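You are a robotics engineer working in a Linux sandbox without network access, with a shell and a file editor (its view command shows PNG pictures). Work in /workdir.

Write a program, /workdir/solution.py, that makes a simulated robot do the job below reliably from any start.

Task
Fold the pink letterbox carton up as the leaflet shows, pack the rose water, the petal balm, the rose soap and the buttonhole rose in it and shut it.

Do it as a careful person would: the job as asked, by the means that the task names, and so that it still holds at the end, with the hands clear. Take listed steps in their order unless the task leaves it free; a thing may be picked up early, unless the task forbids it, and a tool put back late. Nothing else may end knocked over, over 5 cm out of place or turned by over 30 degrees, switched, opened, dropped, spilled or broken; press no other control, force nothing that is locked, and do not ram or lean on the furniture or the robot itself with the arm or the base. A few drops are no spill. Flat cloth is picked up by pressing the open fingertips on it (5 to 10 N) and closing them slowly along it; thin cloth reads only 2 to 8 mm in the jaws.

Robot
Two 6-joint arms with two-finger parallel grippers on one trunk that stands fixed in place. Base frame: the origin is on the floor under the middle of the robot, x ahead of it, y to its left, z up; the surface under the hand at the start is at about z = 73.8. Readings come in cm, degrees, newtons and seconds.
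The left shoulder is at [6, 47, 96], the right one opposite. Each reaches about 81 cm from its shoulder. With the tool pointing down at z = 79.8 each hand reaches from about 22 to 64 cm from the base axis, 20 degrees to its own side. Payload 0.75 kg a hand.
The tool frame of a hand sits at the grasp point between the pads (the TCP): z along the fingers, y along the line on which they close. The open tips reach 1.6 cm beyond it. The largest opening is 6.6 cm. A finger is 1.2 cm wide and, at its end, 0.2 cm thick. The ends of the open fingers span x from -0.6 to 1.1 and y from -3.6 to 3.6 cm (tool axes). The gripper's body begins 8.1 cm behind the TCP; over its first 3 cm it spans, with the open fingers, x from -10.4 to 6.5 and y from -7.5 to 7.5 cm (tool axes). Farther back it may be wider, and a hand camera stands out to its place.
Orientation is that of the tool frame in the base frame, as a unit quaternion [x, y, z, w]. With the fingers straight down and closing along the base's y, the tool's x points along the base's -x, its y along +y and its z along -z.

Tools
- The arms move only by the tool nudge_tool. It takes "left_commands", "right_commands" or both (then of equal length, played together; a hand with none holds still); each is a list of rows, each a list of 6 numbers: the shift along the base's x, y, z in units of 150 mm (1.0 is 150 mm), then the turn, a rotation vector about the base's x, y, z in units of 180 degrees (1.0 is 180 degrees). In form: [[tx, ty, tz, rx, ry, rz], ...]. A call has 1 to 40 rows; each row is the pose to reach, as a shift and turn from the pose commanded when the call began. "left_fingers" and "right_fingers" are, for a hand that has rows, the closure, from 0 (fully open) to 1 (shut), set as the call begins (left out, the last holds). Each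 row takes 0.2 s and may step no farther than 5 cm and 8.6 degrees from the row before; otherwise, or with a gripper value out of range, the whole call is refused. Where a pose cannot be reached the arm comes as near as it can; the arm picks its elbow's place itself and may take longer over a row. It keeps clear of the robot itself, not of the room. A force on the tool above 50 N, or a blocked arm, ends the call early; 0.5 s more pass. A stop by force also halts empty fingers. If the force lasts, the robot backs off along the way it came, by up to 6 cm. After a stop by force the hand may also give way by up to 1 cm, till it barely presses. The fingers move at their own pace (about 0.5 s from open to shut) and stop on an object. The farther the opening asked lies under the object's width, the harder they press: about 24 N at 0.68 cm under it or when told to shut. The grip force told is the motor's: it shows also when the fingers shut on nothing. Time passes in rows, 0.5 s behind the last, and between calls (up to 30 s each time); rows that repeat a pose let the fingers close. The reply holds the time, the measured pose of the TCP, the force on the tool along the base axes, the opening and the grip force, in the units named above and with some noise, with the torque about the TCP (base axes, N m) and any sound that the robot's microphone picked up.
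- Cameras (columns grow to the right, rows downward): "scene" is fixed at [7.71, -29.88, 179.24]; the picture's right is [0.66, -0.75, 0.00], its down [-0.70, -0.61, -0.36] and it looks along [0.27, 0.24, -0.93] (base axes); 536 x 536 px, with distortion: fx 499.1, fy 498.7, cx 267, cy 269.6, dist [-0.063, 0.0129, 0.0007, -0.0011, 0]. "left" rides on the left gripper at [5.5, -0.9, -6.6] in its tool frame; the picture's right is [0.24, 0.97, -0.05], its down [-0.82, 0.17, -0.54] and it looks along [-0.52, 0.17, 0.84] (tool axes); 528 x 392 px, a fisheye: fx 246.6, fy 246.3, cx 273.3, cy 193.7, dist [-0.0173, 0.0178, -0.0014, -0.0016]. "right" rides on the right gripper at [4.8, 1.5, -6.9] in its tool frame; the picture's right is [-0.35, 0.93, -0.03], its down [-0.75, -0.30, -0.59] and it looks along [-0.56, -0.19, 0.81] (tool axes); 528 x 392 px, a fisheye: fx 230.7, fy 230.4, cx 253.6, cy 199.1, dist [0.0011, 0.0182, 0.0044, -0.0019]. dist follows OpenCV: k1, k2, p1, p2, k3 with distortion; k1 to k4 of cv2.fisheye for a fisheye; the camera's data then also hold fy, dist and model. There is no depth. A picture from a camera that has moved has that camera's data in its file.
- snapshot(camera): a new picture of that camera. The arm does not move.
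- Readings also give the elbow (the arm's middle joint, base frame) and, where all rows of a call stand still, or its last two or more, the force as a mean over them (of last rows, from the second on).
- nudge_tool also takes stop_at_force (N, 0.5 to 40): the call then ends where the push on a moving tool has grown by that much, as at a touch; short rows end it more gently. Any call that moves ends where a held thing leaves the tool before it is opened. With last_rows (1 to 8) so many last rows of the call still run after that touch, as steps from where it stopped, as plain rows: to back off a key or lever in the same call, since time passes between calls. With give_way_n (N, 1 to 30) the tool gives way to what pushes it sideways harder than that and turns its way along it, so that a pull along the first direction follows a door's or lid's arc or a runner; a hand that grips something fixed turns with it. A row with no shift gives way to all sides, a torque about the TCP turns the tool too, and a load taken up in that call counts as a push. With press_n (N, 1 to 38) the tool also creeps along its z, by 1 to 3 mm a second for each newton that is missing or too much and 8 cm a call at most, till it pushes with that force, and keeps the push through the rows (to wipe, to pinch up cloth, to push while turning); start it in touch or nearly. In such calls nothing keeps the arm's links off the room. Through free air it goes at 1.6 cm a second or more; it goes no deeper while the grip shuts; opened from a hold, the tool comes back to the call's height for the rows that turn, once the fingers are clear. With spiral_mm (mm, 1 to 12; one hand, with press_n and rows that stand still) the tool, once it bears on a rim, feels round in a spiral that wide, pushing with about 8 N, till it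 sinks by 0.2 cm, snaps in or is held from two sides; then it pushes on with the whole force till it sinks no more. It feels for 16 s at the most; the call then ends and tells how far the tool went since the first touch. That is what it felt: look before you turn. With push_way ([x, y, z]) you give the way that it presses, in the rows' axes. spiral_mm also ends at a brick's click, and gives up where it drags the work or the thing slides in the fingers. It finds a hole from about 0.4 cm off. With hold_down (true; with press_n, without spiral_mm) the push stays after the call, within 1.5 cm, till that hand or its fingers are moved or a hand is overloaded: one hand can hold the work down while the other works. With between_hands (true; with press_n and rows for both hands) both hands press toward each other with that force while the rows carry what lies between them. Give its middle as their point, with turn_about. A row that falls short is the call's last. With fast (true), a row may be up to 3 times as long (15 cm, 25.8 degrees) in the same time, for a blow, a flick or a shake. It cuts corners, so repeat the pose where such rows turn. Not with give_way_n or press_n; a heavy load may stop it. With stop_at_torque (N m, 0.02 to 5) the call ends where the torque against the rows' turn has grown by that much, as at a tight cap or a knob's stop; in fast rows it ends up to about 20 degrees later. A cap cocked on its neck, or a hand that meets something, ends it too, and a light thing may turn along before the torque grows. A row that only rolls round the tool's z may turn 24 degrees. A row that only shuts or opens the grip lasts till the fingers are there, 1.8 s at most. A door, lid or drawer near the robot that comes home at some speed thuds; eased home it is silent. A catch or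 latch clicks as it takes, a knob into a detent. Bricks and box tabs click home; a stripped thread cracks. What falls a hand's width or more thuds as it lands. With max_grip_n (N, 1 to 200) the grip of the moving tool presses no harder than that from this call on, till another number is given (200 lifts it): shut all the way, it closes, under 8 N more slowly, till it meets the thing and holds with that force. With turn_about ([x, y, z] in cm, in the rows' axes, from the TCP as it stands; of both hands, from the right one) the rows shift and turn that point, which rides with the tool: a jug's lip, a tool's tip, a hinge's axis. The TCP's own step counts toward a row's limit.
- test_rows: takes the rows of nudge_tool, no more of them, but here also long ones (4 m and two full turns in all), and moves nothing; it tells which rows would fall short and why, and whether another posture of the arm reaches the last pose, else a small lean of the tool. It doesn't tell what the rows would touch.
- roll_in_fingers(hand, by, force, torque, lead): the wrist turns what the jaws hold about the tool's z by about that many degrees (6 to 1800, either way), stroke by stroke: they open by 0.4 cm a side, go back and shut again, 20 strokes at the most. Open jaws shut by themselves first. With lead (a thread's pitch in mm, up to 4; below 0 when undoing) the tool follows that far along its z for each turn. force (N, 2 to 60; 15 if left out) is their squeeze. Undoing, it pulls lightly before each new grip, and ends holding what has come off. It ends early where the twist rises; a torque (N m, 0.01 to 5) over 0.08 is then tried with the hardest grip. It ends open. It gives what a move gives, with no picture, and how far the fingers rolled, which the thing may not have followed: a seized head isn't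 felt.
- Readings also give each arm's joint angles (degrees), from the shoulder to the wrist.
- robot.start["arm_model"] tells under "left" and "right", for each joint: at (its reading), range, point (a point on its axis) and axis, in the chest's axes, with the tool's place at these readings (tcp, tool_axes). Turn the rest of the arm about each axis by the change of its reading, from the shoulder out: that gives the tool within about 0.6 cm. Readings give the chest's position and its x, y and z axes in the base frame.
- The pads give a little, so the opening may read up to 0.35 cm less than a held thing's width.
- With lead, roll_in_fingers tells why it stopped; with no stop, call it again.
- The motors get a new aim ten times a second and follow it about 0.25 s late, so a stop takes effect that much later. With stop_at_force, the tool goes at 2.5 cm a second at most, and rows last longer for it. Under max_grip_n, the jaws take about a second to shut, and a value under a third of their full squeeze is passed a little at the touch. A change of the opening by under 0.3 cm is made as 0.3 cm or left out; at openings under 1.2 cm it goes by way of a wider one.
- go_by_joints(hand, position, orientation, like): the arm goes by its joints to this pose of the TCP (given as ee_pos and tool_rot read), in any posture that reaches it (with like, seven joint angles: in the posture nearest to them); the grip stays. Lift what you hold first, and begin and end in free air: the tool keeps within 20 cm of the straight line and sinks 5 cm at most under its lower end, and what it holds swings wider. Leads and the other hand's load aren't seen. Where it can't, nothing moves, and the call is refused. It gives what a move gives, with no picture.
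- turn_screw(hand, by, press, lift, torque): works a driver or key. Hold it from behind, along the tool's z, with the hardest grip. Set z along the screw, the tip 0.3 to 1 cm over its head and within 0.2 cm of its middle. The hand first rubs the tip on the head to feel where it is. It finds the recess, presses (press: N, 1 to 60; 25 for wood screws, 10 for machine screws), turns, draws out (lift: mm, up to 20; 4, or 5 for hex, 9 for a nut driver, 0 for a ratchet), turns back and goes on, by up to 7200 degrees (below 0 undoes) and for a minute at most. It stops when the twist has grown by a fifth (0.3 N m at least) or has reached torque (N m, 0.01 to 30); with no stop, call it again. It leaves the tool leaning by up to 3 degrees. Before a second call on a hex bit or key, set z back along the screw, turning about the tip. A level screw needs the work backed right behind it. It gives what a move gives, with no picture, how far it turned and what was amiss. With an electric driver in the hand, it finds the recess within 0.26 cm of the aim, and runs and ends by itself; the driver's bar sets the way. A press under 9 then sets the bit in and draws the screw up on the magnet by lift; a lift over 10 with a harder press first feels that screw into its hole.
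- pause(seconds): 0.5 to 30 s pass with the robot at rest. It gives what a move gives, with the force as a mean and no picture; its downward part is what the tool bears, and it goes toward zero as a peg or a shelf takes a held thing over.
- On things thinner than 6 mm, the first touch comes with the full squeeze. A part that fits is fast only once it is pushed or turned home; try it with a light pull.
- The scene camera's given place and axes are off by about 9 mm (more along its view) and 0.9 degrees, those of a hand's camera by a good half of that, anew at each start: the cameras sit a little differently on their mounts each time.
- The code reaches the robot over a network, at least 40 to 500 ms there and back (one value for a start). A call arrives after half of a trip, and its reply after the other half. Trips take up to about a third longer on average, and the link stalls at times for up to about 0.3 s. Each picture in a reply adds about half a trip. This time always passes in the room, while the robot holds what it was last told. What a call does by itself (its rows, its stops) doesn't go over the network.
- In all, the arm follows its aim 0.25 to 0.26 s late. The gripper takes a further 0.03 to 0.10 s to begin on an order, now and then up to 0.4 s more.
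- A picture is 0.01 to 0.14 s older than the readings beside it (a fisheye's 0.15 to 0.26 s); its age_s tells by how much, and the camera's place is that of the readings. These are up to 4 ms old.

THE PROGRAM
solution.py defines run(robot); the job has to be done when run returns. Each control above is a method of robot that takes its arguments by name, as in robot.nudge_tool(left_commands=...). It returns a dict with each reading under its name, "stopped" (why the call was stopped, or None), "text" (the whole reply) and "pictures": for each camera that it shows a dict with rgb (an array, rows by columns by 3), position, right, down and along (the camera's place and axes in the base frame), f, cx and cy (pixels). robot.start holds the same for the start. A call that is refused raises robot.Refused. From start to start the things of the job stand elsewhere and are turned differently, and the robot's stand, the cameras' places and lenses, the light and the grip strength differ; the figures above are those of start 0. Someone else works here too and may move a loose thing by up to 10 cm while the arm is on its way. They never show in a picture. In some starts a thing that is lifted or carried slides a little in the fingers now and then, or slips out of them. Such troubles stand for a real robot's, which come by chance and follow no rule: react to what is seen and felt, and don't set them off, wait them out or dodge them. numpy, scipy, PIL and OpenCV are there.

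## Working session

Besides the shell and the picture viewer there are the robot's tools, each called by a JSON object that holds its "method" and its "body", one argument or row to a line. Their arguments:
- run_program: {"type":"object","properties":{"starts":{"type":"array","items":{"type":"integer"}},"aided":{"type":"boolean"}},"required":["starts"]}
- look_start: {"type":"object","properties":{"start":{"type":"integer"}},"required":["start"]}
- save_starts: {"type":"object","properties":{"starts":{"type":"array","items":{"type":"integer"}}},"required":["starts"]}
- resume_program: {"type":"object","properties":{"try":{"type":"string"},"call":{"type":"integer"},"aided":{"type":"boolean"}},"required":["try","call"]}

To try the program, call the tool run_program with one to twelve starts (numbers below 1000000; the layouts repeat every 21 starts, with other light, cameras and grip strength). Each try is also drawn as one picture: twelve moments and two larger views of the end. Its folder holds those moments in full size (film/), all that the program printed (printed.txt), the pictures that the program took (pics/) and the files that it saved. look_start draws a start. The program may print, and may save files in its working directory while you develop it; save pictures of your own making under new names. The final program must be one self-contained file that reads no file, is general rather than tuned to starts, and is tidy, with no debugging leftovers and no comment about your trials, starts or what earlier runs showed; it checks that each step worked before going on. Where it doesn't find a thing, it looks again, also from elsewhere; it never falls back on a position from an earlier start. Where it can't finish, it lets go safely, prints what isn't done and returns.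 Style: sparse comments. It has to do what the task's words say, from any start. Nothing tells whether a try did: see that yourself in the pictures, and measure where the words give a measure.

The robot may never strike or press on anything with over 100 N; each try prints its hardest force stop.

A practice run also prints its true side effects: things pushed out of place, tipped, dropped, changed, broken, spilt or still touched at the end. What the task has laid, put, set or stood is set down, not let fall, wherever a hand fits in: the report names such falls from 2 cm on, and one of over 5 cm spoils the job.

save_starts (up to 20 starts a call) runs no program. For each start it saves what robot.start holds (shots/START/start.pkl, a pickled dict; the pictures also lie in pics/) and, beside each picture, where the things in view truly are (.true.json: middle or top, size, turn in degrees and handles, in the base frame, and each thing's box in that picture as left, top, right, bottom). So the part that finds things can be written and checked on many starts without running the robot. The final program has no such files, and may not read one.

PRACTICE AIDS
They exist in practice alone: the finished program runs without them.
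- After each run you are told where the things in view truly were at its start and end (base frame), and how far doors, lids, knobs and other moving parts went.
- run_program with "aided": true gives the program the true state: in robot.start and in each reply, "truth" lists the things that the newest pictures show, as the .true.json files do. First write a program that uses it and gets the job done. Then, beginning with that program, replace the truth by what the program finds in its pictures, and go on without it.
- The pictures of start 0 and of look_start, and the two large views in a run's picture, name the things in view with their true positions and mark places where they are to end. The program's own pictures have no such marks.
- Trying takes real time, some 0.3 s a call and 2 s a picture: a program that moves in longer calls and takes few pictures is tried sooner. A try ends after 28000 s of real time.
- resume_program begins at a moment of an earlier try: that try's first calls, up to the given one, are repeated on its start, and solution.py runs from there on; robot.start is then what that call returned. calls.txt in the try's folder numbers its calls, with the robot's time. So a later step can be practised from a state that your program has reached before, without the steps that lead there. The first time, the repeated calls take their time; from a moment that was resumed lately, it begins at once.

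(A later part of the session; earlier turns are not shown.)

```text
start 4211: the program ran to its end; ended at 1145 s after 475 calls; force stops 0; side effects: none; picture: runs/107_start4211/film.png
truly, at the start (base frame, cm): pink letterbox carton middle [48.3, 3.3, 73.9], turned 172.0 degrees; rose water middle [35.0, -34.6, 75.2], turned -162.0 degrees; pink letterbox carton inside top [48.3, 3.2, 74.1], turned 172.0 degrees; petal balm middle [73.7, 35.0, 75.1], turned -141.0 degrees; rose soap middle [44.8, 36.8, 75.0], turned 4.0 degrees; buttonhole rose middle [56.3, -36.1, 75.4], turned 105.0 degrees; pink letterbox carton right lid wing middle [33.8, -16.3, 73.9], turned to 0.0 degrees (shut 90.0, open 0.0); pink letterbox carton lid middle [45.4, -17.6, 73.9], turned to 0.0 degrees (shut 90.0, open 0.0); pink letterbox carton right back ear middle [34.2, -5.6, 73.9], turned to 0.0 degrees (shut 90.0, open 0.0); pink letterbox carton lid flap middle [44.1, -27.4, 73.9], turned to 0.0 degrees (shut 90.0, open 0.0); pink letterbox carton back wall middle [46.8, -7.4, 73.9], turned to -0.0 degrees (shut 90.0, open 0.0); pink letterbox carton right front ear middle [37.1, 15.7, 73.9], turned to -0.0 degrees (shut 90.0, open 0.0); pink letterbox carton left lid wing middle [57.0, -19.5, 73.9], turned to 0.0 degrees (shut 90.0, open 0.0); pink letterbox carton right side middle [35.6, 5.1, 73.9], turned to 0.0 degrees (shut 90.0, open 0.0); pink letterbox carton left back ear middle [59.5, -9.1, 73.9], turned to 0.0 degrees (shut 90.0, open 0.0); pink letterbox carton front wall middle [49.8, 14.1, 73.9], turned to -0.0 degrees (shut 90.0, open 0.0)
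truly, at the end (base frame, cm): pink letterbox carton middle [43.1, 0.4, 73.9], turned 171.0 degrees; pink letterbox carton wall top middle [44.2, 8.1, 79.3], turned to 88.9 degrees (shut 90.0, open 0.0); pink letterbox carton front wall middle [44.3, 8.5, 76.6], turned to 89.5 degrees (shut 90.0, open 0.0); pink letterbox carton inner wall middle [44.2, 7.7, 76.7], turned to 90.3 degrees (shut 90.0, open 0.0); pink letterbox carton lid flap middle [44.1, 7.3, 76.8], turned to 86.9 degrees (shut 90.0, open 0.0); pink letterbox carton back wall middle [41.8, -7.8, 76.6], turned to 87.9 degrees (shut 90.0, open 0.0); pink letterbox carton lid middle [43.0, -0.3, 79.1], turned to 92.9 degrees (shut 90.0, open 0.0); pink letterbox carton right lid wing middle [33.6, 1.4, 77.1], turned to 96.7 degrees (shut 90.0, open 0.0); pink letterbox carton left side middle [53.1, -1.2, 76.6], turned to 89.4 degrees (shut 90.0, open 0.0); pink letterbox carton right side middle [33.0, 1.9, 76.6], turned to 89.4 degrees (shut 90.0, open 0.0); leaflet middle [76.2, 5.5, 87.1], turned -94.0 degrees
truly, parts that move: pink letterbox carton right lid wing turns from 90 (shut) to 0 (open) degrees: 0 at the start, 0 to 168.1 on the way, 96.7 at the end; pink letterbox carton lid turns from 90 (shut) to 0 (open) degrees: 0 at the start, -0.2 to 92.9 on the way, 92.9 at the end; pink letterbox carton right back ear turns from 90 (shut) to 0 (open) degrees: 0 at the start, -72.7 to 158.6 on the way, 89.8 at the end; pink letterbox carton lid flap turns from 90 (shut) to 0 (open) degrees: 0 at the start, -16.8 to 122.6 on the way, 86.9 at the end; pink letterbox carton back wall turns from 90 (shut) to 0 (open) degrees: -0 at the start, -0.2 to 87.9 on the way, 87.9 at the end; pink letterbox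 carton right front ear turns from 90 (shut) to 0 (open) degrees: -0 at the start, -65.8 to 147.2 on the way, 89.6 at the end; pink letterbox carton left lid wing turns from 90 (shut) to 0 (open) degrees: 0 at the start, -0.2 to 170.3 on the way, 98.5 at the end; pink letterbox carton right side turns from 90 (shut) to 0 (open) degrees: 0 at the start, 0 to 159.2 on the way, 89.4 at the end
The carton is folded, packed and shut.

start 4215: the program ran to its end; ended at 937 s after 421 calls; force stops 0; side effects: none; picture: runs/107_start4215/film.png
truly, at the start (base frame, cm): pink letterbox carton middle [41.9, -0.3, 73.9], turned -159.0 degrees; rose water middle [38.0, 29.9, 75.0], turned -14.0 degrees; pink letterbox carton inside top [41.9, -0.4, 74.0], turned -159.0 degrees; petal balm middle [35.0, 39.8, 75.0], turned 62.0 degrees; rose soap middle [61.5, -33.1, 74.9], turned 167.0 degrees; buttonhole rose middle [48.0, -44.7, 76.7], turned -100.0 degrees; pink letterbox carton right lid wing middle [38.6, -24.5, 73.9], turned to 0.0 degrees (shut 90.0, open 0.0); pink letterbox carton inner wall middle [35.9, 15.4, 73.9], turned to -0.0 degrees (shut 90.0, open 0.0); pink letterbox carton wall top middle [36.9, 12.6, 73.9], turned to -0.0 degrees (shut 90.0, open 0.0); pink letterbox carton front wall middle [38.0, 9.9, 73.9], turned to -0.0 degrees (shut 90.0, open 0.0); pink letterbox carton right back ear middle [33.8, -14.9, 73.9], turned to 0.0 degrees (shut 90.0, open 0.0); pink letterbox carton lid middle [49.4, -20.0, 73.9], turned to 0.0 degrees (shut 90.0, open 0.0); pink letterbox carton right front ear middle [26.1, 5.2, 73.9], turned to -0.0 degrees (shut 90.0, open 0.0); pink letterbox carton back wall middle [45.7, -10.4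, 73.9], turned to -0.0 degrees (shut 90.0, open 0.0); pink letterbox carton lid flap middle [52.9, -29.2, 73.9], turned to 0.0 degrees (shut 90.0, open 0.0); pink letterbox carton left front ear middle [50.0, 14.4, 73.9], turned to -0.0 degrees (shut 90.0, open 0.0)
truly, at the end (base frame, cm): pink letterbox carton wall top middle [44.1, 7.5, 79.2], turned to 90.6 degrees (shut 90.0, open 0.0); pink letterbox carton front wall middle [44.2, 7.8, 76.6], turned to 89.5 degrees (shut 90.0, open 0.0); pink letterbox carton lid flap middle [44.0, 6.7, 76.9], turned to 87.3 degrees (shut 90.0, open 0.0); pink letterbox carton inner wall middle [44.0, 7.1, 76.6], turned to 88.6 degrees (shut 90.0, open 0.0); pink letterbox carton lid middle [42.7, -1.0, 79.2], turned to 92.5 degrees (shut 90.0, open 0.0); pink letterbox carton back wall middle [41.4, -8.4, 76.6], turned to 87.6 degrees (shut 90.0, open 0.0); pink letterbox carton right lid wing middle [33.2, 1.0, 77.1], turned to 91.8 degrees (shut 90.0, open 0.0); pink letterbox carton left side middle [52.8, -2.0, 76.6], turned to 89.7 degrees (shut 90.0, open 0.0); pink letterbox carton right side middle [32.8, 1.4, 76.6], turned to 89.6 degrees (shut 90.0, open 0.0); leaflet middle [75.6, -7.3, 87.0], turned -89.0 degrees
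truly, parts that move: pink letterbox carton right lid wing turns from 90 (shut) to 0 (open) degrees: 0 at the start, -0.2 to 160 on the way, 91.8 at the end; pink letterbox carton inner wall turns from 90 (shut) to 0 (open) degrees: -0 at the start, -0 to 112.8 on the way, 88.6 at the end; pink letterbox carton wall top turns from 90 (shut) to 0 (open) degrees: -0 at the start, -0 to 98.3 on the way, 90.6 at the end; pink letterbox carton front wall turns from 90 (shut) to 0 (open) degrees: -0 at the start, -0 to 90.6 on the way, 89.5 at the end; pink letterbox carton right back ear turns from 90 (shut) to 0 (open) degrees: 0 at the start, -73.4 to 160.2 on the way, 89.7 at the end; pink letterbox carton lid turns from 90 (shut) to 0 (open) degrees: 0 at the start, -0.1 to 92.5 on the way, 92.5 at the end; pink letterbox carton right front ear turns from 90 (shut) to 0 (open) degrees: -0 at the start, -66.8 to 149.3 on the way, 89.6 at the end; pink letterbox carton back wall turns from 90 (shut) to 0 (open) degrees: -0 at the start, -0.1 to 90.5 on the way, 87.6 at the end
The carton is folded, packed and shut.

start 4216: the program ran to its end; ended at 1119 s after 430 calls; force stops 0; side effects: none; picture: runs/107_start4216/film.png
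truly, at the start (base frame, cm): pink letterbox carton middle [42.0, 2.1, 73.4], turned 180.0 degrees; rose water middle [38.4, -44.6, 74.7], turned -83.0 degrees; pink letterbox carton inside top [42.0, 2.0, 73.6], turned 180.0 degrees; petal balm middle [34.3, 27.0, 74.5], turned 179.0 degrees; rose soap middle [64.8, 32.3, 74.4], turned -94.0 degrees; buttonhole rose middle [55.3, -29.5, 76.2], turned -62.0 degrees; pink letterbox carton lid middle [41.9, -19.0, 73.4], turned to 0.0 degrees (shut 90.0, open 0.0); pink letterbox carton right lid wing middle [30.2, -19.3, 73.4], turned to 0.0 degrees (shut 90.0, open 0.0); pink letterbox carton lid flap middle [41.9, -28.8, 73.4], turned to 0.0 degrees (shut 90.0, open 0.0); pink letterbox carton back wall middle [42.0, -8.7, 73.4], turned to -0.0 degrees (shut 90.0, open 0.0); pink letterbox carton right back ear middle [29.2, -8.6, 73.4], turned to 0.0 degrees (shut 90.0, open 0.0); pink letterbox carton right front ear middle [29.3, 13.0, 73.4], turned to -0.0 degrees (shut 90.0, open 0.0); pink letterbox carton left lid wing middle [53.6, -19.4, 73.4], turned to 0.0 degrees (shut 90.0, open 0.0); pink letterbox carton front wall middle [42.1, 13.0, 73.4], turned to -0.0 degrees (shut 90.0, open 0.0); pink letterbox carton wall top middle [42.1, 16.0, 73.4], turned to -0.0 degrees (shut 90.0, open 0.0); pink letterbox carton inner wall middle [42.1, 18.9, 73.4], turned to -0.0 degrees (shut 90.0, open 0.0)
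truly, at the end (base frame, cm): pink letterbox carton middle [42.5, 0.5, 73.4], turned 172.0 degrees; pink letterbox carton wall top middle [43.6, 8.3, 78.7], turned to 91.4 degrees (shut 90.0, open 0.0); pink letterbox carton front wall middle [43.7, 8.6, 76.1], turned to 89.5 degrees (shut 90.0, open 0.0); pink letterbox carton inner wall middle [43.6, 7.9, 76.1], turned to 87.9 degrees (shut 90.0, open 0.0); pink letterbox carton lid flap middle [43.5, 7.5, 76.0], turned to 85.5 degrees (shut 90.0, open 0.0); pink letterbox carton back wall middle [41.4, -7.7, 76.1], turned to 87.8 degrees (shut 90.0, open 0.0); pink letterbox carton lid middle [42.4, -0.2, 78.5], turned to 94.2 degrees (shut 90.0, open 0.0); pink letterbox carton left side middle [52.6, -0.9, 76.1], turned to 89.7 degrees (shut 90.0, open 0.0); pink letterbox carton right lid wing middle [32.9, 1.4, 76.4], turned to 92.2 degrees (shut 90.0, open 0.0); pink letterbox carton right side middle [32.5, 1.9, 76.1], turned to 89.7 degrees (shut 90.0, open 0.0); leaflet middle [76.4, -1.0, 86.6], turned -85.0 degrees
truly, parts that move: pink letterbox carton lid turns from 90 (shut) to 0 (open) degrees: 0 at the start, -0.1 to 94.2 on the way, 94.2 at the end; pink letterbox carton right lid wing turns from 90 (shut) to 0 (open) degrees: 0 at the start, 0 to 160.2 on the way, 92.2 at the end; pink letterbox carton lid flap turns from 90 (shut) to 0 (open) degrees: 0 at the start, -16.8 to 121.3 on the way, 85.5 at the end; pink letterbox carton back wall turns from 90 (shut) to 0 (open) degrees: -0 at the start, -0.1 to 88.9 on the way, 87.8 at the end; pink letterbox carton right back ear turns from 90 (shut) to 0 (open) degrees: 0 at the start, -72.6 to 157.6 on the way, 90.6 at the end; pink letterbox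 carton right front ear turns from 90 (shut) to 0 (open) degrees: -0 at the start, -66.3 to 149.2 on the way, 89.6 at the end; pink letterbox carton left lid wing turns from 90 (shut) to 0 (open) degrees: 0 at the start, 0 to 163.3 on the way, 94.3 at the end; pink letterbox carton front wall turns from 90 (shut) to 0 (open) degrees: -0 at the start, -0 to 90.5 on the way, 89.5 at the end
The carton is folded, packed and shut.

start 4217: the program ran to its end; ended at 988 s after 441 calls; force stops 0; side effects: none; picture: runs/107_start4217/film.png
truly, at the start (base frame, cm): pink letterbox carton middle [41.4, -0.9, 75.0], turned 161.0 degrees; rose water middle [65.5, 27.5, 76.1], turned -113.0 degrees; pink letterbox carton inside top [41.3, -1.0, 75.2], turned 161.0 degrees; petal balm middle [44.8, 22.6, 76.1], turned -112.0 degrees; rose soap middle [29.9, -48.7, 76.0], turned -95.0 degrees; buttonhole rose middle [54.7, -30.8, 77.7], turned -64.0 degrees; pink letterbox carton right side middle [29.2, 3.2, 75.0], turned to 0.0 degrees (shut 90.0, open 0.0); pink letterbox carton right front ear middle [32.7, 13.4, 75.0], turned to -0.0 degrees (shut 90.0, open 0.0); pink letterbox carton lid middle [34.6, -20.9, 75.0], turned to 0.0 degrees (shut 90.0, open 0.0); pink letterbox carton right back ear middle [25.8, -7.0, 75.0], turned to 0.0 degrees (shut 90.0, open 0.0); pink letterbox carton lid flap middle [31.5, -30.2, 75.0], turned to 0.0 degrees (shut 90.0, open 0.0); pink letterbox carton left lid wing middle [45.6, -25.0, 75.0], turned to 0.0 degrees (shut 90.0, open 0.0); pink letterbox carton front wall middle [44.9, 9.4, 75.0], turned to -0.0 degrees (shut 90.0, open 0.0); pink letterbox carton back wall middle [37.9, -11.1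, 75.0], turned to -0.0 degrees (shut 90.0, open 0.0); pink letterbox carton right lid wing middle [23.4, -17.5, 75.0], turned to 0.0 degrees (shut 90.0, open 0.0); pink letterbox carton wall top middle [45.8, 12.2, 75.0], turned to -0.0 degrees (shut 90.0, open 0.0)
truly, at the end (base frame, cm): pink letterbox carton wall top middle [43.1, 8.6, 80.3], turned to 89.5 degrees (shut 90.0, open 0.0); pink letterbox carton front wall middle [43.1, 8.9, 77.7], turned to 89.5 degrees (shut 90.0, open 0.0); pink letterbox carton inner wall middle [43.0, 8.2, 77.7], turned to 89.7 degrees (shut 90.0, open 0.0); pink letterbox carton lid flap middle [42.9, 7.8, 77.9], turned to 86.7 degrees (shut 90.0, open 0.0); pink letterbox carton lid middle [41.6, 0.2, 80.2], turned to 93.0 degrees (shut 90.0, open 0.0); pink letterbox carton back wall middle [40.4, -7.3, 77.7], turned to 87.7 degrees (shut 90.0, open 0.0); pink letterbox carton left side middle [51.8, -0.8, 77.7], turned to 89.6 degrees (shut 90.0, open 0.0); pink letterbox carton right lid wing middle [32.1, 2.1, 78.2], turned to 89.8 degrees (shut 90.0, open 0.0); pink letterbox carton right side middle [31.7, 2.6, 77.7], turned to 89.5 degrees (shut 90.0, open 0.0); leaflet middle [76.9, -3.6, 88.1], turned -87.0 degrees
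truly, parts that move: pink letterbox carton right side turns from 90 (shut) to 0 (open) degrees: 0 at the start, 0 to 158.3 on the way, 89.5 at the end; pink letterbox carton right front ear turns from 90 (shut) to 0 (open) degrees: -0 at the start, -65.5 to 149.2 on the way, 89.6 at the end; pink letterbox carton lid turns from 90 (shut) to 0 (open) degrees: 0 at the start, -0.1 to 93.1 on the way, 93 at the end; pink letterbox carton right back ear turns from 90 (shut) to 0 (open) degrees: 0 at the start, -70 to 156.3 on the way, 89.8 at the end; pink letterbox carton lid flap turns from 90 (shut) to 0 (open) degrees: 0 at the start, -18.8 to 120.6 on the way, 86.7 at the end; pink letterbox carton left lid wing turns from 90 (shut) to 0 (open) degrees: 0 at the start, 0 to 163.7 on the way, 94.3 at the end; pink letterbox carton front wall turns from 90 (shut) to 0 (open) degrees: -0 at the start, -0 to 90.6 on the way, 89.5 at the end; pink letterbox carton back wall turns from 90 (shut) to 0 (open) degrees: -0 at the start, -0.1 to 90.5 on the way, 87.7 at the end
The carton is folded, packed and shut.

start 4219: the program ran to its end; ended at 994 s after 465 calls; force stops 0; side effects: none; picture: runs/107_start4219/film.png
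truly, at the start (base frame, cm): pink letterbox carton middle [43.4, 4.3, 75.0], turned -179.0 degrees; rose water middle [39.2, 34.5, 76.1], turned -153.0 degrees; pink letterbox carton inside top [43.4, 4.2, 75.2], turned -179.0 degrees; petal balm middle [51.4, 27.4, 76.2], turned 138.0 degrees; rose soap middle [37.3, -31.0, 76.1], turned -1.0 degrees; buttonhole rose middle [49.1, -33.3, 77.6], turned -67.0 degrees; pink letterbox carton right lid wing middle [32.0, -17.3, 75.0], turned to 0.0 degrees (shut 90.0, open 0.0); pink letterbox carton right back ear middle [30.8, -6.7, 75.0], turned to 0.0 degrees (shut 90.0, open 0.0); pink letterbox carton inner wall middle [43.0, 21.1, 75.0], turned to -0.0 degrees (shut 90.0, open 0.0); pink letterbox carton wall top middle [43.1, 18.2, 75.0], turned to -0.0 degrees (shut 90.0, open 0.0); pink letterbox carton right front ear middle [30.4, 14.8, 75.0], turned to -0.0 degrees (shut 90.0, open 0.0); pink letterbox carton front wall middle [43.2, 15.2, 75.0], turned to -0.0 degrees (shut 90.0, open 0.0); pink letterbox carton lid middle [43.8, -16.8, 75.0], turned to 0.0 degrees (shut 90.0, open 0.0); pink letterbox carton back wall middle [43.6, -6.5, 75.0], turned to -0.0 degrees (shut 90.0, open 0.0); pink letterbox carton lid flap middle [43.9, -26.6, 75.0], turned to 0.0 degrees (shut 90.0, open 0.0); pink letterbox carton right side middle [30.5, 4.1, 75.0], turned to 0.0 degrees (shut 90.0, open 0.0)
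truly, at the end (base frame, cm): pink letterbox carton middle [43.1, 0.4, 75.0], turned 172.0 degrees; pink letterbox carton wall top middle [44.1, 8.2, 80.3], turned to 92.0 degrees (shut 90.0, open 0.0); pink letterbox carton front wall middle [44.2, 8.5, 77.7], turned to 89.5 degrees (shut 90.0, open 0.0); pink letterbox carton inner wall middle [44.1, 7.8, 77.7], turned to 87.2 degrees (shut 90.0, open 0.0); pink letterbox carton lid flap middle [44.0, 7.4, 77.9], turned to 86.6 degrees (shut 90.0, open 0.0); pink letterbox carton back wall middle [42.0, -7.8, 77.7], turned to 87.7 degrees (shut 90.0, open 0.0); pink letterbox carton lid middle [43.0, -0.3, 80.2], turned to 93.1 degrees (shut 90.0, open 0.0); pink letterbox carton right lid wing middle [33.6, 1.3, 78.2], turned to 95.3 degrees (shut 90.0, open 0.0); pink letterbox carton left side middle [53.1, -0.9, 77.7], turned to 89.6 degrees (shut 90.0, open 0.0); pink letterbox carton right side middle [33.0, 1.8, 77.7], turned to 89.7 degrees (shut 90.0, open 0.0); leaflet middle [75.0, 6.7, 88.2], turned -92.0 degrees
truly, parts that move: pink letterbox carton right lid wing turns from 90 (shut) to 0 (open) degrees: 0 at the start, 0 to 166 on the way, 95.3 at the end; pink letterbox carton right back ear turns from 90 (shut) to 0 (open) degrees: 0 at the start, -73.2 to 154.1 on the way, 89.5 at the end; pink letterbox carton inner wall turns from 90 (shut) to 0 (open) degrees: -0 at the start, -0 to 104.5 on the way, 87.2 at the end; pink letterbox carton wall top turns from 90 (shut) to 0 (open) degrees: -0 at the start, -0 to 97.5 on the way, 92 at the end; pink letterbox carton right front ear turns from 90 (shut) to 0 (open) degrees: -0 at the start, -66.2 to 147.9 on the way, 89.6 at the end; pink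 letterbox carton front wall turns from 90 (shut) to 0 (open) degrees: -0 at the start, -0 to 90.5 on the way, 89.5 at the end; pink letterbox carton lid turns from 90 (shut) to 0 (open) degrees: 0 at the start, 0 to 93.1 on the way, 93.1 at the end; pink letterbox carton back wall turns from 90 (shut) to 0 (open) degrees: -0 at the start, -0.2 to 89.6 on the way, 87.7 at the end
The carton is folded, packed and shut.

start 4220: the program ran to its end; ended at 1021 s after 464 calls; force stops 0; side effects: none; picture: runs/107_start4220/film.png
truly, at the start (base frame, cm): pink letterbox carton middle [47.3, 12.8, 74.9], turned 165.0 degrees; rose water middle [49.1, -46.4, 76.0], turned -88.0 degrees; pink letterbox carton inside top [47.3, 12.7, 75.0], turned 165.0 degrees; petal balm middle [41.4, 43.8, 76.0], turned 107.0 degrees; rose soap middle [33.9, 29.5, 75.9], turned 63.0 degrees; buttonhole rose middle [57.3, -35.5, 76.6], turned 78.0 degrees; pink letterbox carton right side middle [34.9, 16.1, 74.9], turned to 0.0 degrees (shut 90.0, open 0.0); pink letterbox carton right front ear middle [37.7, 26.5, 74.9], turned to -0.0 degrees (shut 90.0, open 0.0); pink letterbox carton front wall middle [50.1, 23.3, 74.9], turned to -0.0 degrees (shut 90.0, open 0.0); pink letterbox carton right back ear middle [32.2, 5.7, 74.9], turned to 0.0 degrees (shut 90.0, open 0.0); pink letterbox carton wall top middle [50.8, 26.2, 74.9], turned to -0.0 degrees (shut 90.0, open 0.0); pink letterbox carton back wall middle [44.6, 2.4, 74.9], turned to -0.0 degrees (shut 90.0, open 0.0); pink letterbox carton inner wall middle [51.6, 29.0, 74.9], turned to -0.0 degrees (shut 90.0, open 0.0); pink letterbox carton lid flap middle [39.4, -17.1, 74.9], turned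 to 0.0 degrees (shut 90.0, open 0.0); pink letterbox carton right lid wing middle [30.5, -4.9, 74.9], turned to 0.0 degrees (shut 90.0, open 0.0); pink letterbox carton lid middle [41.9, -7.6, 74.9], turned to 0.0 degrees (shut 90.0, open 0.0)
truly, at the end (base frame, cm): pink letterbox carton middle [42.3, 0.1, 74.9], turned 171.0 degrees; pink letterbox carton wall top middle [43.6, 7.9, 80.2], turned to 92.3 degrees (shut 90.0, open 0.0); pink letterbox carton lid flap middle [43.5, 7.1, 78.2], turned to 88.1 degrees (shut 90.0, open 0.0); pink letterbox carton front wall middle [43.6, 8.2, 77.6], turned to 89.5 degrees (shut 90.0, open 0.0); pink letterbox carton inner wall middle [43.5, 7.5, 77.6], turned to 86.9 degrees (shut 90.0, open 0.0); pink letterbox carton back wall middle [41.0, -8.0, 77.6], turned to 87.7 degrees (shut 90.0, open 0.0); pink letterbox carton lid middle [42.2, -0.6, 80.3], turned to 91.5 degrees (shut 90.0, open 0.0); pink letterbox carton right lid wing middle [32.9, 1.3, 78.3], turned to 94.8 degrees (shut 90.0, open 0.0); pink letterbox carton left side middle [52.4, -1.5, 77.6], turned to 89.7 degrees (shut 90.0, open 0.0); pink letterbox carton right side middle [32.3, 1.8, 77.6], turned to 89.7 degrees (shut 90.0, open 0.0); leaflet middle [75.9, 4.6, 88.0], turned -89.0 degrees
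truly, parts that move: pink letterbox carton right side turns from 90 (shut) to 0 (open) degrees: 0 at the start, 0 to 159.5 on the way, 89.7 at the end; pink letterbox carton right front ear turns from 90 (shut) to 0 (open) degrees: -0 at the start, -67 to 148.9 on the way, 89.6 at the end; pink letterbox carton front wall turns from 90 (shut) to 0 (open) degrees: -0 at the start, -0 to 90.5 on the way, 89.5 at the end; pink letterbox carton right back ear turns from 90 (shut) to 0 (open) degrees: 0 at the start, -73.8 to 161 on the way, 91 at the end; pink letterbox carton wall top turns from 90 (shut) to 0 (open) degrees: -0 at the start, -0 to 98.4 on the way, 92.3 at the end; pink letterbox carton back wall turns from 90 (shut) to 0 (open) degrees: -0 at the start, -0.2 to 90.5 on the way, 87.7 at the end; pink letterbox carton inner wall turns from 90 (shut) to 0 (open) degrees: -0 at the start, -0 to 102.9 on the way, 86.9 at the end; pink letterbox carton lid flap turns from 90 (shut) to 0 (open) degrees: 0 at the start, -17.4 to 121.7 on the way, 88.1 at the end
pack: the jaws shut to 0.0 cm
The carton is folded, packed and shut.
```

View /workdir/runs/107_start4205/film.png

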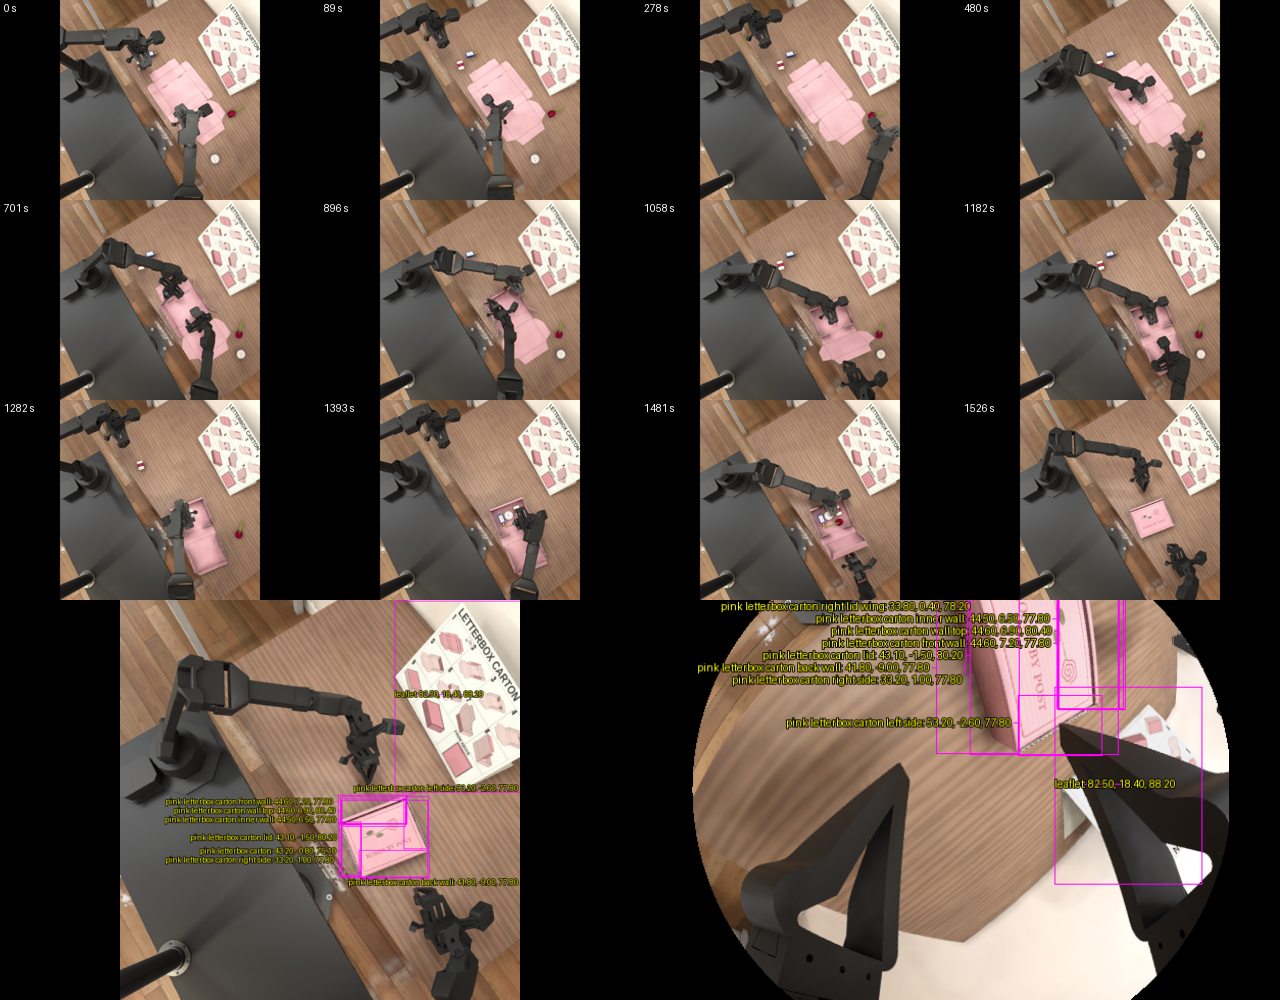

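```bash
cd /workdir; ls src; cat runs/107_start4205/printed.txt; ls runs/107_start4205 runs/107_start4205/pics | head -60; head -130 runs/107_start4205/calls.txt | cut -c1-220
```

```text
a_geometry.py
b_carton.py
c_blank.py
d_arms.py
e_calibrate.py
f_track.py
g_gifts.py
g_grips.py
h_job.py
i_fold.py
j_pack.py
k_shut.py
l_run.py
make room: the jaws shut to 0.0 cm
make room: the jaws shut to 0.0 cm
make room: the jaws shut to 0.0 cm
make room: joint 6 at its end (1 is at the shoulder)
pack: the rose soap is not where it seemed
The carton is folded, packed and shut.
runs/107_start4205:
calls.txt
film
film.png
pics
printed.txt
solution.py

runs/107_start4205/pics:
000_left.json
000_left.png
000_right.json
000_right.png
000_scene.json
000_scene.png
003_scene.json
003_scene.png
005_left.json
005_left.png
008_left.json
008_left.png
010_left.json
010_left.png
013_left.json
013_left.png
015_left.json
015_left.png
018_left.json
018_left.png
020_left.json
020_left.png
023_left.json
023_left.png
025_left.json
025_left.png
028_left.json
028_left.png
032_right.json
032_right.png
035_right.json
035_right.png
037_right.json
037_right.png
040_right.json
040_right.png
042_right.json
042_right.png
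045_right.json
045_right.png
047_right.json
047_right.png
050_right.json
050_right.png
053_right.json
053_right.png
055_right.json
055_right.png
059_scene.json
059_scene.png
060_scene.json
1 1.4 s go_by_joints
2 3.8 s go_by_joints
3 4.2 s snapshot
4 8.2 s nudge_tool
5 8.5 s snapshot
6 12.4 s nudge_tool
7 12.8 s snapshot
8 16.5 s nudge_tool
9 16.8 s snapshot
10 20.6 s nudge_tool
11 21.0 s snapshot
12 24.2 s nudge_tool
13 24.6 s snapshot
14 29.0 s nudge_tool
15 29.4 s snapshot
16 33.1 s nudge_tool
17 33.5 s snapshot
18 37.1 s nudge_tool
19 37.5 s snapshot
20 40.4 s nudge_tool
21 40.7 s snapshot
22 45.3 s nudge_tool
23 45.6 s snapshot
24 50.4 s nudge_tool
25 54.0 s nudge_tool
26 54.4 s snapshot
27 59.3 s nudge_tool
28 59.6 s snapshot
29 63.3 s nudge_tool
30 63.7 s snapshot
31 68.5 s nudge_tool
32 68.8 s snapshot
33 71.7 s nudge_tool
34 72.0 s snapshot
35 76.5 s nudge_tool
36 76.9 s snapshot
37 81.4 s nudge_tool
38 81.8 s snapshot
39 85.4 s nudge_tool
40 85.8 s snapshot
41 88.7 s nudge_tool
42 89.0 s snapshot
43 93.5 s nudge_tool
44 93.8 s snapshot
45 100.1 s nudge_tool
46 100.5 s snapshot
47 103.9 s snapshot
48 104.4 s snapshot
49 105.0 s snapshot
50 135.8 s nudge_tool
51 139.2 s nudge_tool
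52 140.3 s nudge_tool
53 140.7 s snapshot
54 142.6 s nudge_tool
55 145.1 s nudge_tool
56 149.3 s nudge_tool
57 150.4 s go_by_joints
58 151.4 s nudge_tool
59 153.7 s nudge_tool
60 156.0 s nudge_tool
61 157.1 s go_by_joints
62 158.6 s nudge_tool
63 163.7 s nudge_tool
64 166.7 s nudge_tool
65 167.1 s snapshot
66 167.6 s snapshot
67 168.1 s snapshot
68 196.6 s nudge_tool
69 200.2 s nudge_tool
70 200.6 s snapshot
71 202.6 s nudge_tool
72 205.0 s nudge_tool
73 209.3 s nudge_tool
74 210.4 s go_by_joints
75 211.5 s nudge_tool
76 213.4 s nudge_tool
77 215.6 s nudge_tool
78 216.7 s go_by_joints
79 218.2 s nudge_tool
80 223.5 s nudge_tool
81 226.9 s nudge_tool
82 227.4 s snapshot
83 227.9 s snapshot
84 228.4 s snapshot
85 235.3 s nudge_tool
86 235.7 s snapshot
87 237.6 s nudge_tool
88 240.0 s nudge_tool
89 243.0 s nudge_tool
90 244.7 s nudge_tool
91 247.7 s nudge_tool
92 248.8 s nudge_tool
93 249.1 s snapshot
94 249.7 s snapshot
95 250.2 s snapshot
96 253.3 s nudge_tool
97 256.2 s nudge_tool
98 277.5 s nudge_tool
99 282.0 s nudge_tool
100 283.8 s nudge_tool
101 284.9 s nudge_tool
102 285.9 s nudge_tool
103 287.1 s nudge_tool
104 287.4 s snapshot
105 289.5 s nudge_tool
106 292.0 s nudge_tool
107 295.6 s nudge_tool
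108 296.7 s go_by_joints
109 297.8 s nudge_tool
110 299.7 s nudge_tool
111 301.9 s nudge_tool
112 303.0 s go_by_joints
113 304.5 s nudge_tool
114 309.4 s nudge_tool
115 313.9 s nudge_tool
116 315.6 s nudge_tool
117 315.9 s snapshot
118 316.4 s snapshot
119 317.0 s snapshot
120 344.0 s nudge_tool
121 348.7 s nudge_tool
122 349.7 s nudge_tool
123 350.0 s snapshot
124 351.9 s nudge_tool
125 354.4 s nudge_tool
126 358.2 s nudge_tool
127 359.7 s nudge_tool
128 361.4 s nudge_tool
129 362.5 s go_by_joints
130 363.5 s nudge_tool
```

```bash
cd /workdir && sed -n 1492,1796p solution.py
```

```text
# ---------------------------------------------------------------- moving the gifts and the carton

@contextmanager
def attempting(job, name, hand, take):
    """Remember a grip that fails, so that another is preferred next time."""
    try:
        yield
    except Missed:
        job.failed_grips.append((name, hand.name, take))
        raise


def approach(job, name, goal, dragged):
    """Bring a hand over a gift and see it from close by; gives the hand and its axes for taking and for laying."""
    for _ in range(4):
        middle, along = job.gifts[name]
        plan = plan_grip(job, name, goal, dragged)
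        if plan[0] > EASY + 80 + 150 * dragged:
            raise Missed(f'the {name} is out of reach')
        hand, take, lay = job.hands[plan[1]], *plan[2:]
        hand.other.park()
        with attempting(job, name, hand, take):
            hand.travel(job.fixed(*peering(*gripping(name, job.gifts[name], take))), height=14, step=4, jaws=OPEN)
            job.rig.settle(hand.name, within=0.3)
            seen = find_gifts([job.rig.view(hand.name)], middle[2], (middle[:2] - 13, middle[:2] + 13), lenience=0.2)
            if name not in seen:
                raise Missed(f'the {name} is not where it seemed')
        job.gifts[name] = seen[name]
        twist = {BALM: 0, ROSE: wrap(seen[name][1] - along)}.get(name, wrap(2 * (seen[name][1] - along)) / 2)
        if np.linalg.norm(seen[name][0] - middle) < 1.5 and abs(twist) < 12:
            return hand, rot(UP, twist) @ take, lay
    raise Missed(f'the {name} does not lie still')


def carry(job, name, goal, height):
    """Take a gift to a (middle, direction) and set it down there; with no height, along the table."""
    def at(place, R, up=0.0):
        return job.fixed(gripping(name, place, R)[0] + up * UP, R)

    def move(*path, **options):
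        hand.move(*path, **options)
        if hand.arm.opening < least:
            raise Missed(f'the {name} has slipped out')

    _, width, _, force = GIFTS[name]
    hand, take, lay = approach(job, name, goal, not height)
    lying, least = job.gifts[name], 0.9 * width - 0.47
    job.taken[name] = lying[0]
    try:
        with attempting(job, name, hand, take):
            hand.move(at(lying, take, 4), step=1.2, jaws=width + 3 - 2 * abs(take[2, 1]))
            hand.move(at(lying, take), step=0.5, stop_at_force=25)
            hand.pinch(least, (1.1 if height else 1.5) * width + 0.5, force)
            move(at(lying, take, 1.2 if height else 0.2), rest=2)
            if height:
                hand.travel(at(goal, lay, height - 2), height=height)
                job.rig.settle(hand.name)
                job.confirm()
            move(at(goal, lay))
    except Missed:
        if hand.arm.grips and hand.arm.opening > least and height:
            hand.move(hand.here(up=3))
            job.rig.go(hand.name, (gripping(name, lying, take)[0] + 12 * UP, take))
            hand.travel(at(lying, take), step=1.2)
        raise
    hand.let_go(hand.arm.opening + 1, at(goal, lay, 9))
    job.gifts[name] = goal


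def clearance(areas):
    """Function that tells how far points lie from the convex hulls of some sets of points."""
    free = np.ones((260, 400), np.uint8)
    for points in areas:
        cv2.fillConvexPoly(free, cv2.convexHull(np.round(2 * points[:, 1::-1] + [200, 40]).astype(np.int32)), 0)
    distance = cv2.distanceTransform(free, cv2.DIST_L2, 5) / 2
    return lambda points: sample(distance, 2 * points[None, :, ::-1] + [200, 40]).min()


def sliding(carton, goal, n):
    return [Carton(carton.origin + (goal.origin - carton.origin) * t, carton.yaw + wrap(goal.yaw - carton.yaw) * t, carton.angles)
            for t in np.linspace(0, 1, n + 1)]


def work_place(job, stage):
    """Where the arms can best fold the carton's front (stage 0) or its back (1), and the room that the fingers need there."""
    c = job.carton
    x = np.clip(c.origin[0], 42, 43.5 - stage)
    place = Carton((x, job.near * (4.5 + 1.3 * (x - 42)) * (1 - stage), c.origin[2]), 90 + job.near * (90 - 9 * stage), c.angles)
    boxes = [(-4, 4, -25, 0), (-18, 18, -20, 0)] if stage == 0 else [(-7, 0, 0, 39), (-15, 15, -11, 15)]
    return place, [np.array([place.at(x * job.near, y, 0) for x in box[:2] for y in box[2:]]) for box in boxes]


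def outline(*cartons):
    return np.array([c.on(name, x, y) for c in cartons for name in NAMES for x, y in PANELS[name][3]])


def room_needed(job, stage):
    place, areas = work_place(job, stage)
    return areas + [outline(*sliding(job.carton, place, 12))]


def margin(job):
    """Function that tells how far points lie inside the table's edges."""
    edges = find_table(job.views, job.carton.origin[2], np.array([job.carton.origin] + [lying[0] for lying in job.gifts.values()])[:, :2])
    return lambda points: min(far - (points @ out).max() for out, far in edges)


def handy(p):
    """The nearest place to this one where an arm works with ease."""
    way = min(((shoulder(hand) - p) * [1, 1, 0] for hand in HANDS), key=np.linalg.norm)
    p = p + way - unit(way) * np.clip(np.linalg.norm(way), 28, 52)
    return p + X * max(0, 31 - p[0])


def best_spot(job, name, spots, limit, dragged=False):
    """Of some (drawback, spot), the best one when the effort of taking a gift there is counted in."""
    best = (np.inf, None)
    for drawback, spot in sorted(spots, key=lambda spot: spot[0])[:120]:
        if drawback < best[0]:
            cost = plan_grip(job, name, spot, dragged)[0]
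            if cost < limit and drawback + 0.3 * cost < best[0]:
                best = (drawback + 0.3 * cost, spot)
    return best[1]


def fetch(job, name):
    """Draw a gift that lies awkwardly for the arms along the table to where it is easier to take."""
    def room(p):
        return min(radius + 5, clear(discs + (p - middle)[:2]), inside(discs + (p - middle)[:2]) + 2)

    middle, along = job.gifts[name]
    discs, radius = footprint(name, middle, along)
    clear = clearance([outline(job.carton)] + [footprint(other, *lying)[0] for other, lying in job.gifts.items() if other != name])
    inside, spots = margin(job), []
    for a in range(0, 360, 15):
        for distance in range(3, 16, 2):
            p = middle + distance * vec(cos(a), sin(a), 0)
            if room(p) < min(room(middle), radius + 3.5):
                break
            spots.append((5 * np.linalg.norm(handy(p) - p) - 8 * room(p) + distance, (p, along)))
    spot = best_spot(job, name, spots, EASY + 130, dragged=True)
    if not spot:
        raise Missed(f'the {name} is out of reach')
    carry(job, name, spot, 0)


def lay_flat(job):
    """Tip the balm over if it has come to stand on its rim near where it was last taken."""
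    middle = job.taken[BALM]
    clear = clearance([outline(job.carton)] + [footprint(name, *lying)[0] for name, lying in job.gifts.items()])
    seen = [(at, along) for likeness, _, at, along in sightings(job.views[0], middle[2], [ON_RIM], (middle[:2] - 12, middle[:2] + 12))
            if likeness > 0.85 and clear(at[None, :2]) > 3]
    if not seen:
        return
    at, along = min(seen, key=lambda s: np.linalg.norm(s[0] - middle))
    way = max((rot(UP, along + a) @ X for a in (90, -90)),
              key=lambda way: min(6, clear((at + 5 * way)[None, :2])) - np.linalg.norm(handy(at) - at - way))
    hand = job.hands[min(HANDS, key=lambda hand: np.linalg.norm(at - shoulder(hand)))]
    R = min((hand_axes(hand.name, at, lean(at - shoulder(hand.name), tilt)) for tilt in (0, -20, 20, 40)),
            key=lambda R: strain(hand.name, at + 5 * UP, R))
    hand.travel(job.fixed(*tip_at(at - 4 * way + 4 * UP, R)), height=14, step=4, jaws=0)
    hand.move(*[job.fixed(*tip_at(at + 2 * way + height * UP, R)) for height in (4, 12)], step=0.5)


def free_spot(job, name, stage):
    """The nearest place on bare table where a gift is out of the way, if it is easy to take there."""
    middle, along = job.gifts[name]
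    others = [np.vstack([footprint(other, p, a)[0] for p in (at, handy(at))]) for other, (at, a) in job.gifts.items() if other != name]
    now, later, apart = clearance(room_needed(job, stage)), clearance(room_needed(job, 1)), clearance(others)
    known = clearance([np.vstack([*others, middle[:2], *(area[:, :2] for area in room_needed(job, 0))])])
    around = np.array([lying[0][:2] + 5 * vec(cos(a), sin(a)) for lying in job.gifts.values() for a in range(0, 360, 20)])
    bare, inside, spots = bare_table(job.views, middle[2], around), margin(job), []
    for p in (vec(x, y, middle[2]) for x in range(30, 66, 2) for y in range(-60, 61, 2)):
        for twist in {BALM: (0,), ROSE: (0, -45, 45, -90, 90)}.get(name, (0, -45, 45, 90)):
            discs, radius = footprint(name, p, along + twist)
            if now(discs) > radius + 2.2 and apart(discs) > radius + 6 and inside(discs) > radius + 1:
                doubt = max(known(disc[None]) for disc in discs[::2]) + 15 * (1 - bare(discs, radius + 2))
                spots.append((np.linalg.norm(p - middle) + abs(twist) / 20 + 0.3 * doubt ** 2 + 3 * np.linalg.norm(handy(p) - p)
                              + 25 * (later(discs) < radius + 2.2), (p, along + twist)))
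    return best_spot(job, name, spots, EASY)


def make_room(job, stage):
    """Put the gifts aside that lie where the carton is to go."""
    def in_the_way():
        job.look_around()
        distance = clearance(room_needed(job, stage))
        return [name for name, lying in job.gifts.items() for discs, radius in [footprint(name, *lying)] if distance(discs) < radius + 1]

    def put_aside(name):
        spot = free_spot(job, name, stage)
        carry(job, name, spot, 8.5) if spot else fetch(job, name)

    job.until('make room', in_the_way, put_aside)


def towing(job, hand, place, points, inside):
    """Waypoints on which a fingertip takes the blank along by the best of some points, each with its edge's outward normal, if any."""
    def option(point, out, R):
        c, press = job.carton, 5 if out.any() else 8
        tips = [step.at(*(point + 0.45 * out)) for step in sliding(c, place, 2 + int(c.apart(place, (-6, 27)) / 0.7))]
        way, out = tips[-1] - tips[0] + 1e-3, c.R @ out
        start, end = tips[0] + out, tips[-1] + 0.2 * unit(way)
        stops = [(start + 3 * UP, 0 * UP), (start, 0 * UP), (start, -UP), (tips[0], -out / 2 - UP), *[(p, unit(way) / 2 - UP) for p in (*tips, end)],
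                 *[(end, share * UP) for share in (-1, -0.75, -0.4, 0, 0.4)], (end + 0.6 * out + 1.5 * UP, 0 * UP)]
        gain = min(-way @ out, -way @ out * np.clip(inside(start[None, :2]) / 2, 0.2, 1))
        cost = 7 * np.mean([strain(hand.name, *tip_at(p, R)[:2]) for p in tips]) + R[2, 2] - abs(point[1] - 6) / 50 - gain
        return cost, [job.fixed(*tip_at(p, R, 0, press * push)) for p, push in stops]

    leans = [frame(lean(vec(x, -SIDE[hand.name]), tilt), -X) for x in (1, -1) for tilt in (12, 24, 32, 40)]
    return min((option(*point, R) for point in points for R in leans), key=lambda option: option[0])[1]


def tow(job, fore, rear):
    """Take both hands along their waypoints one by one, raising a fingertip as soon as it begins to jam on the table."""
    lifts = np.zeros(2)
    for stops in zip(fore, rear):
        first, second = [(p + lift * UP, R, push) for (p, R, push), lift in zip(stops, lifts)]
        job.fore.move(first, other=[second])
        strains = [max(arm.load + arm.force[2] - 5, 25 * (np.linalg.norm(arm.lag) - 1), -4) for arm in (job.fore.arm, job.rear.arm)]
        lifts = np.clip(lifts + vec(*strains) / 50, 0, 2)


def push_blank(job, place, inside, by_edges):
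    """Slide the flat blank with a fingertip of each hand."""
    def on_face(*points):
        return [(vec(x * job.near, y, 0.35), 0 * UP) for x, y in points]

    def on_edge(*points):
        return [(vec(s * x, y, 0.07), vec(s * cos(a), sin(a), 0)) for x, y, a in points for s in (1, -1)]

    if by_edges:
        points = (on_edge((0, -19.3, -90), (9.7, -17, 0), (12.6, -13.8, -90), (15.45, -4, 0)),
                  on_edge((0, 33.2, 90), (8.6, 31, 15), (12, 27.1, 69), (14.2, 22.5, 0), (14.8, 12.8, 27)))
    else:
        points = on_face((0, -6), (-8, -5), (8, -5)), on_face((-4, 27), (-8, 25), (-8, 17), (-6, 14))
    fore, rear = (towing(job, hand, place, spots, inside) for hand, spots in zip((job.fore, job.rear), points))
    job.rear.travel(rear[0], step=4, height=12, jaws=0)
    job.fore.travel(fore[0], step=4, height=12, jaws=0)
    job.confirm()
    tow(job, fore[1:], rear[1:])
    halfway, job.carton = sliding(job.carton, place, 2)[1:]
    job.fore.move(job.fore.here(up=8), job.tip((0, -17, 12), 10), other=[job.rear.here(up=10)], step=3)
    job.carton = halfway


def draw_tray(job, place):
    """Slide the carton by its front wall."""
    hand = job.fore
    hand.hold_front_wall()
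    hand.move(*[job.fixed(*c.to_base(*hand.here()[:2])) for c in sliding(job.carton, place, 6)], step=0.6, rest=3)
    job.carton = place


def slide(job, stage):
    """Make room for the carton at its place and bring it there; where the fingertips slip on its face, they push its edges."""
    place, gaps = work_place(job, stage)[0], []

    def stroke(_):
        gaps.append(job.carton.apart(place, (-6, 27)))
        if stage:
            draw_tray(job, place)
        else:
            push_blank(job, place, inside, by_edges=len(gaps) % 4 and any(after > 0.6 * before for before, after in zip(gaps, gaps[1:])))

    def there():
        return (abs(job.carton.origin - place.origin)[:2] < [0.8, 1.5]).all() and abs(wrap(job.carton.yaw - place.yaw)) < 2.5

    make_room(job, stage)
    inside = margin(job)
    if not there():
        job.insist('slide the carton into reach', stroke, there, tries=20, moved=12)


def pack(job):
    def slot(layout, name):
        return job.carton.at(*layout[name][:2], 0.45), job.carton.yaw + layout[name][2]

    def lies_in(name):
        if name not in job.gifts:
            return name in job.packed
        middle = job.gifts[name][0]
        return (abs(job.carton.local(middle)[:2]) < [9.5, 7.5]).all() if name in job.packed else np.linalg.norm(middle - slot(layout, name)[0]) < 1.5

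    def unpacked():
        job.look_around()
        return [name for name in GIFTS if not lies_in(name)]

    def put_in(name):
        job.packed.discard(name)
        if name not in job.gifts:
            if name == BALM and name in job.taken:
                lay_flat(job)
            raise Missed(f'the {name} is not to be seen lying flat')
        if plan_grip(job, name, slot(layout, name))[0] > EASY:
            fetch(job, name)
        carry(job, name, slot(layout, name), 10)
        job.packed.add(name)

    job.look_around()
    layout = min(arrangements(), key=lambda layout: sum(min(2 * EASY, plan_grip(job, name, slot(layout, name))[0]) for name in job.gifts))
    job.until('pack', unpacked, put_in)


# ---------------------------------------------------------------- shutting the lid
```

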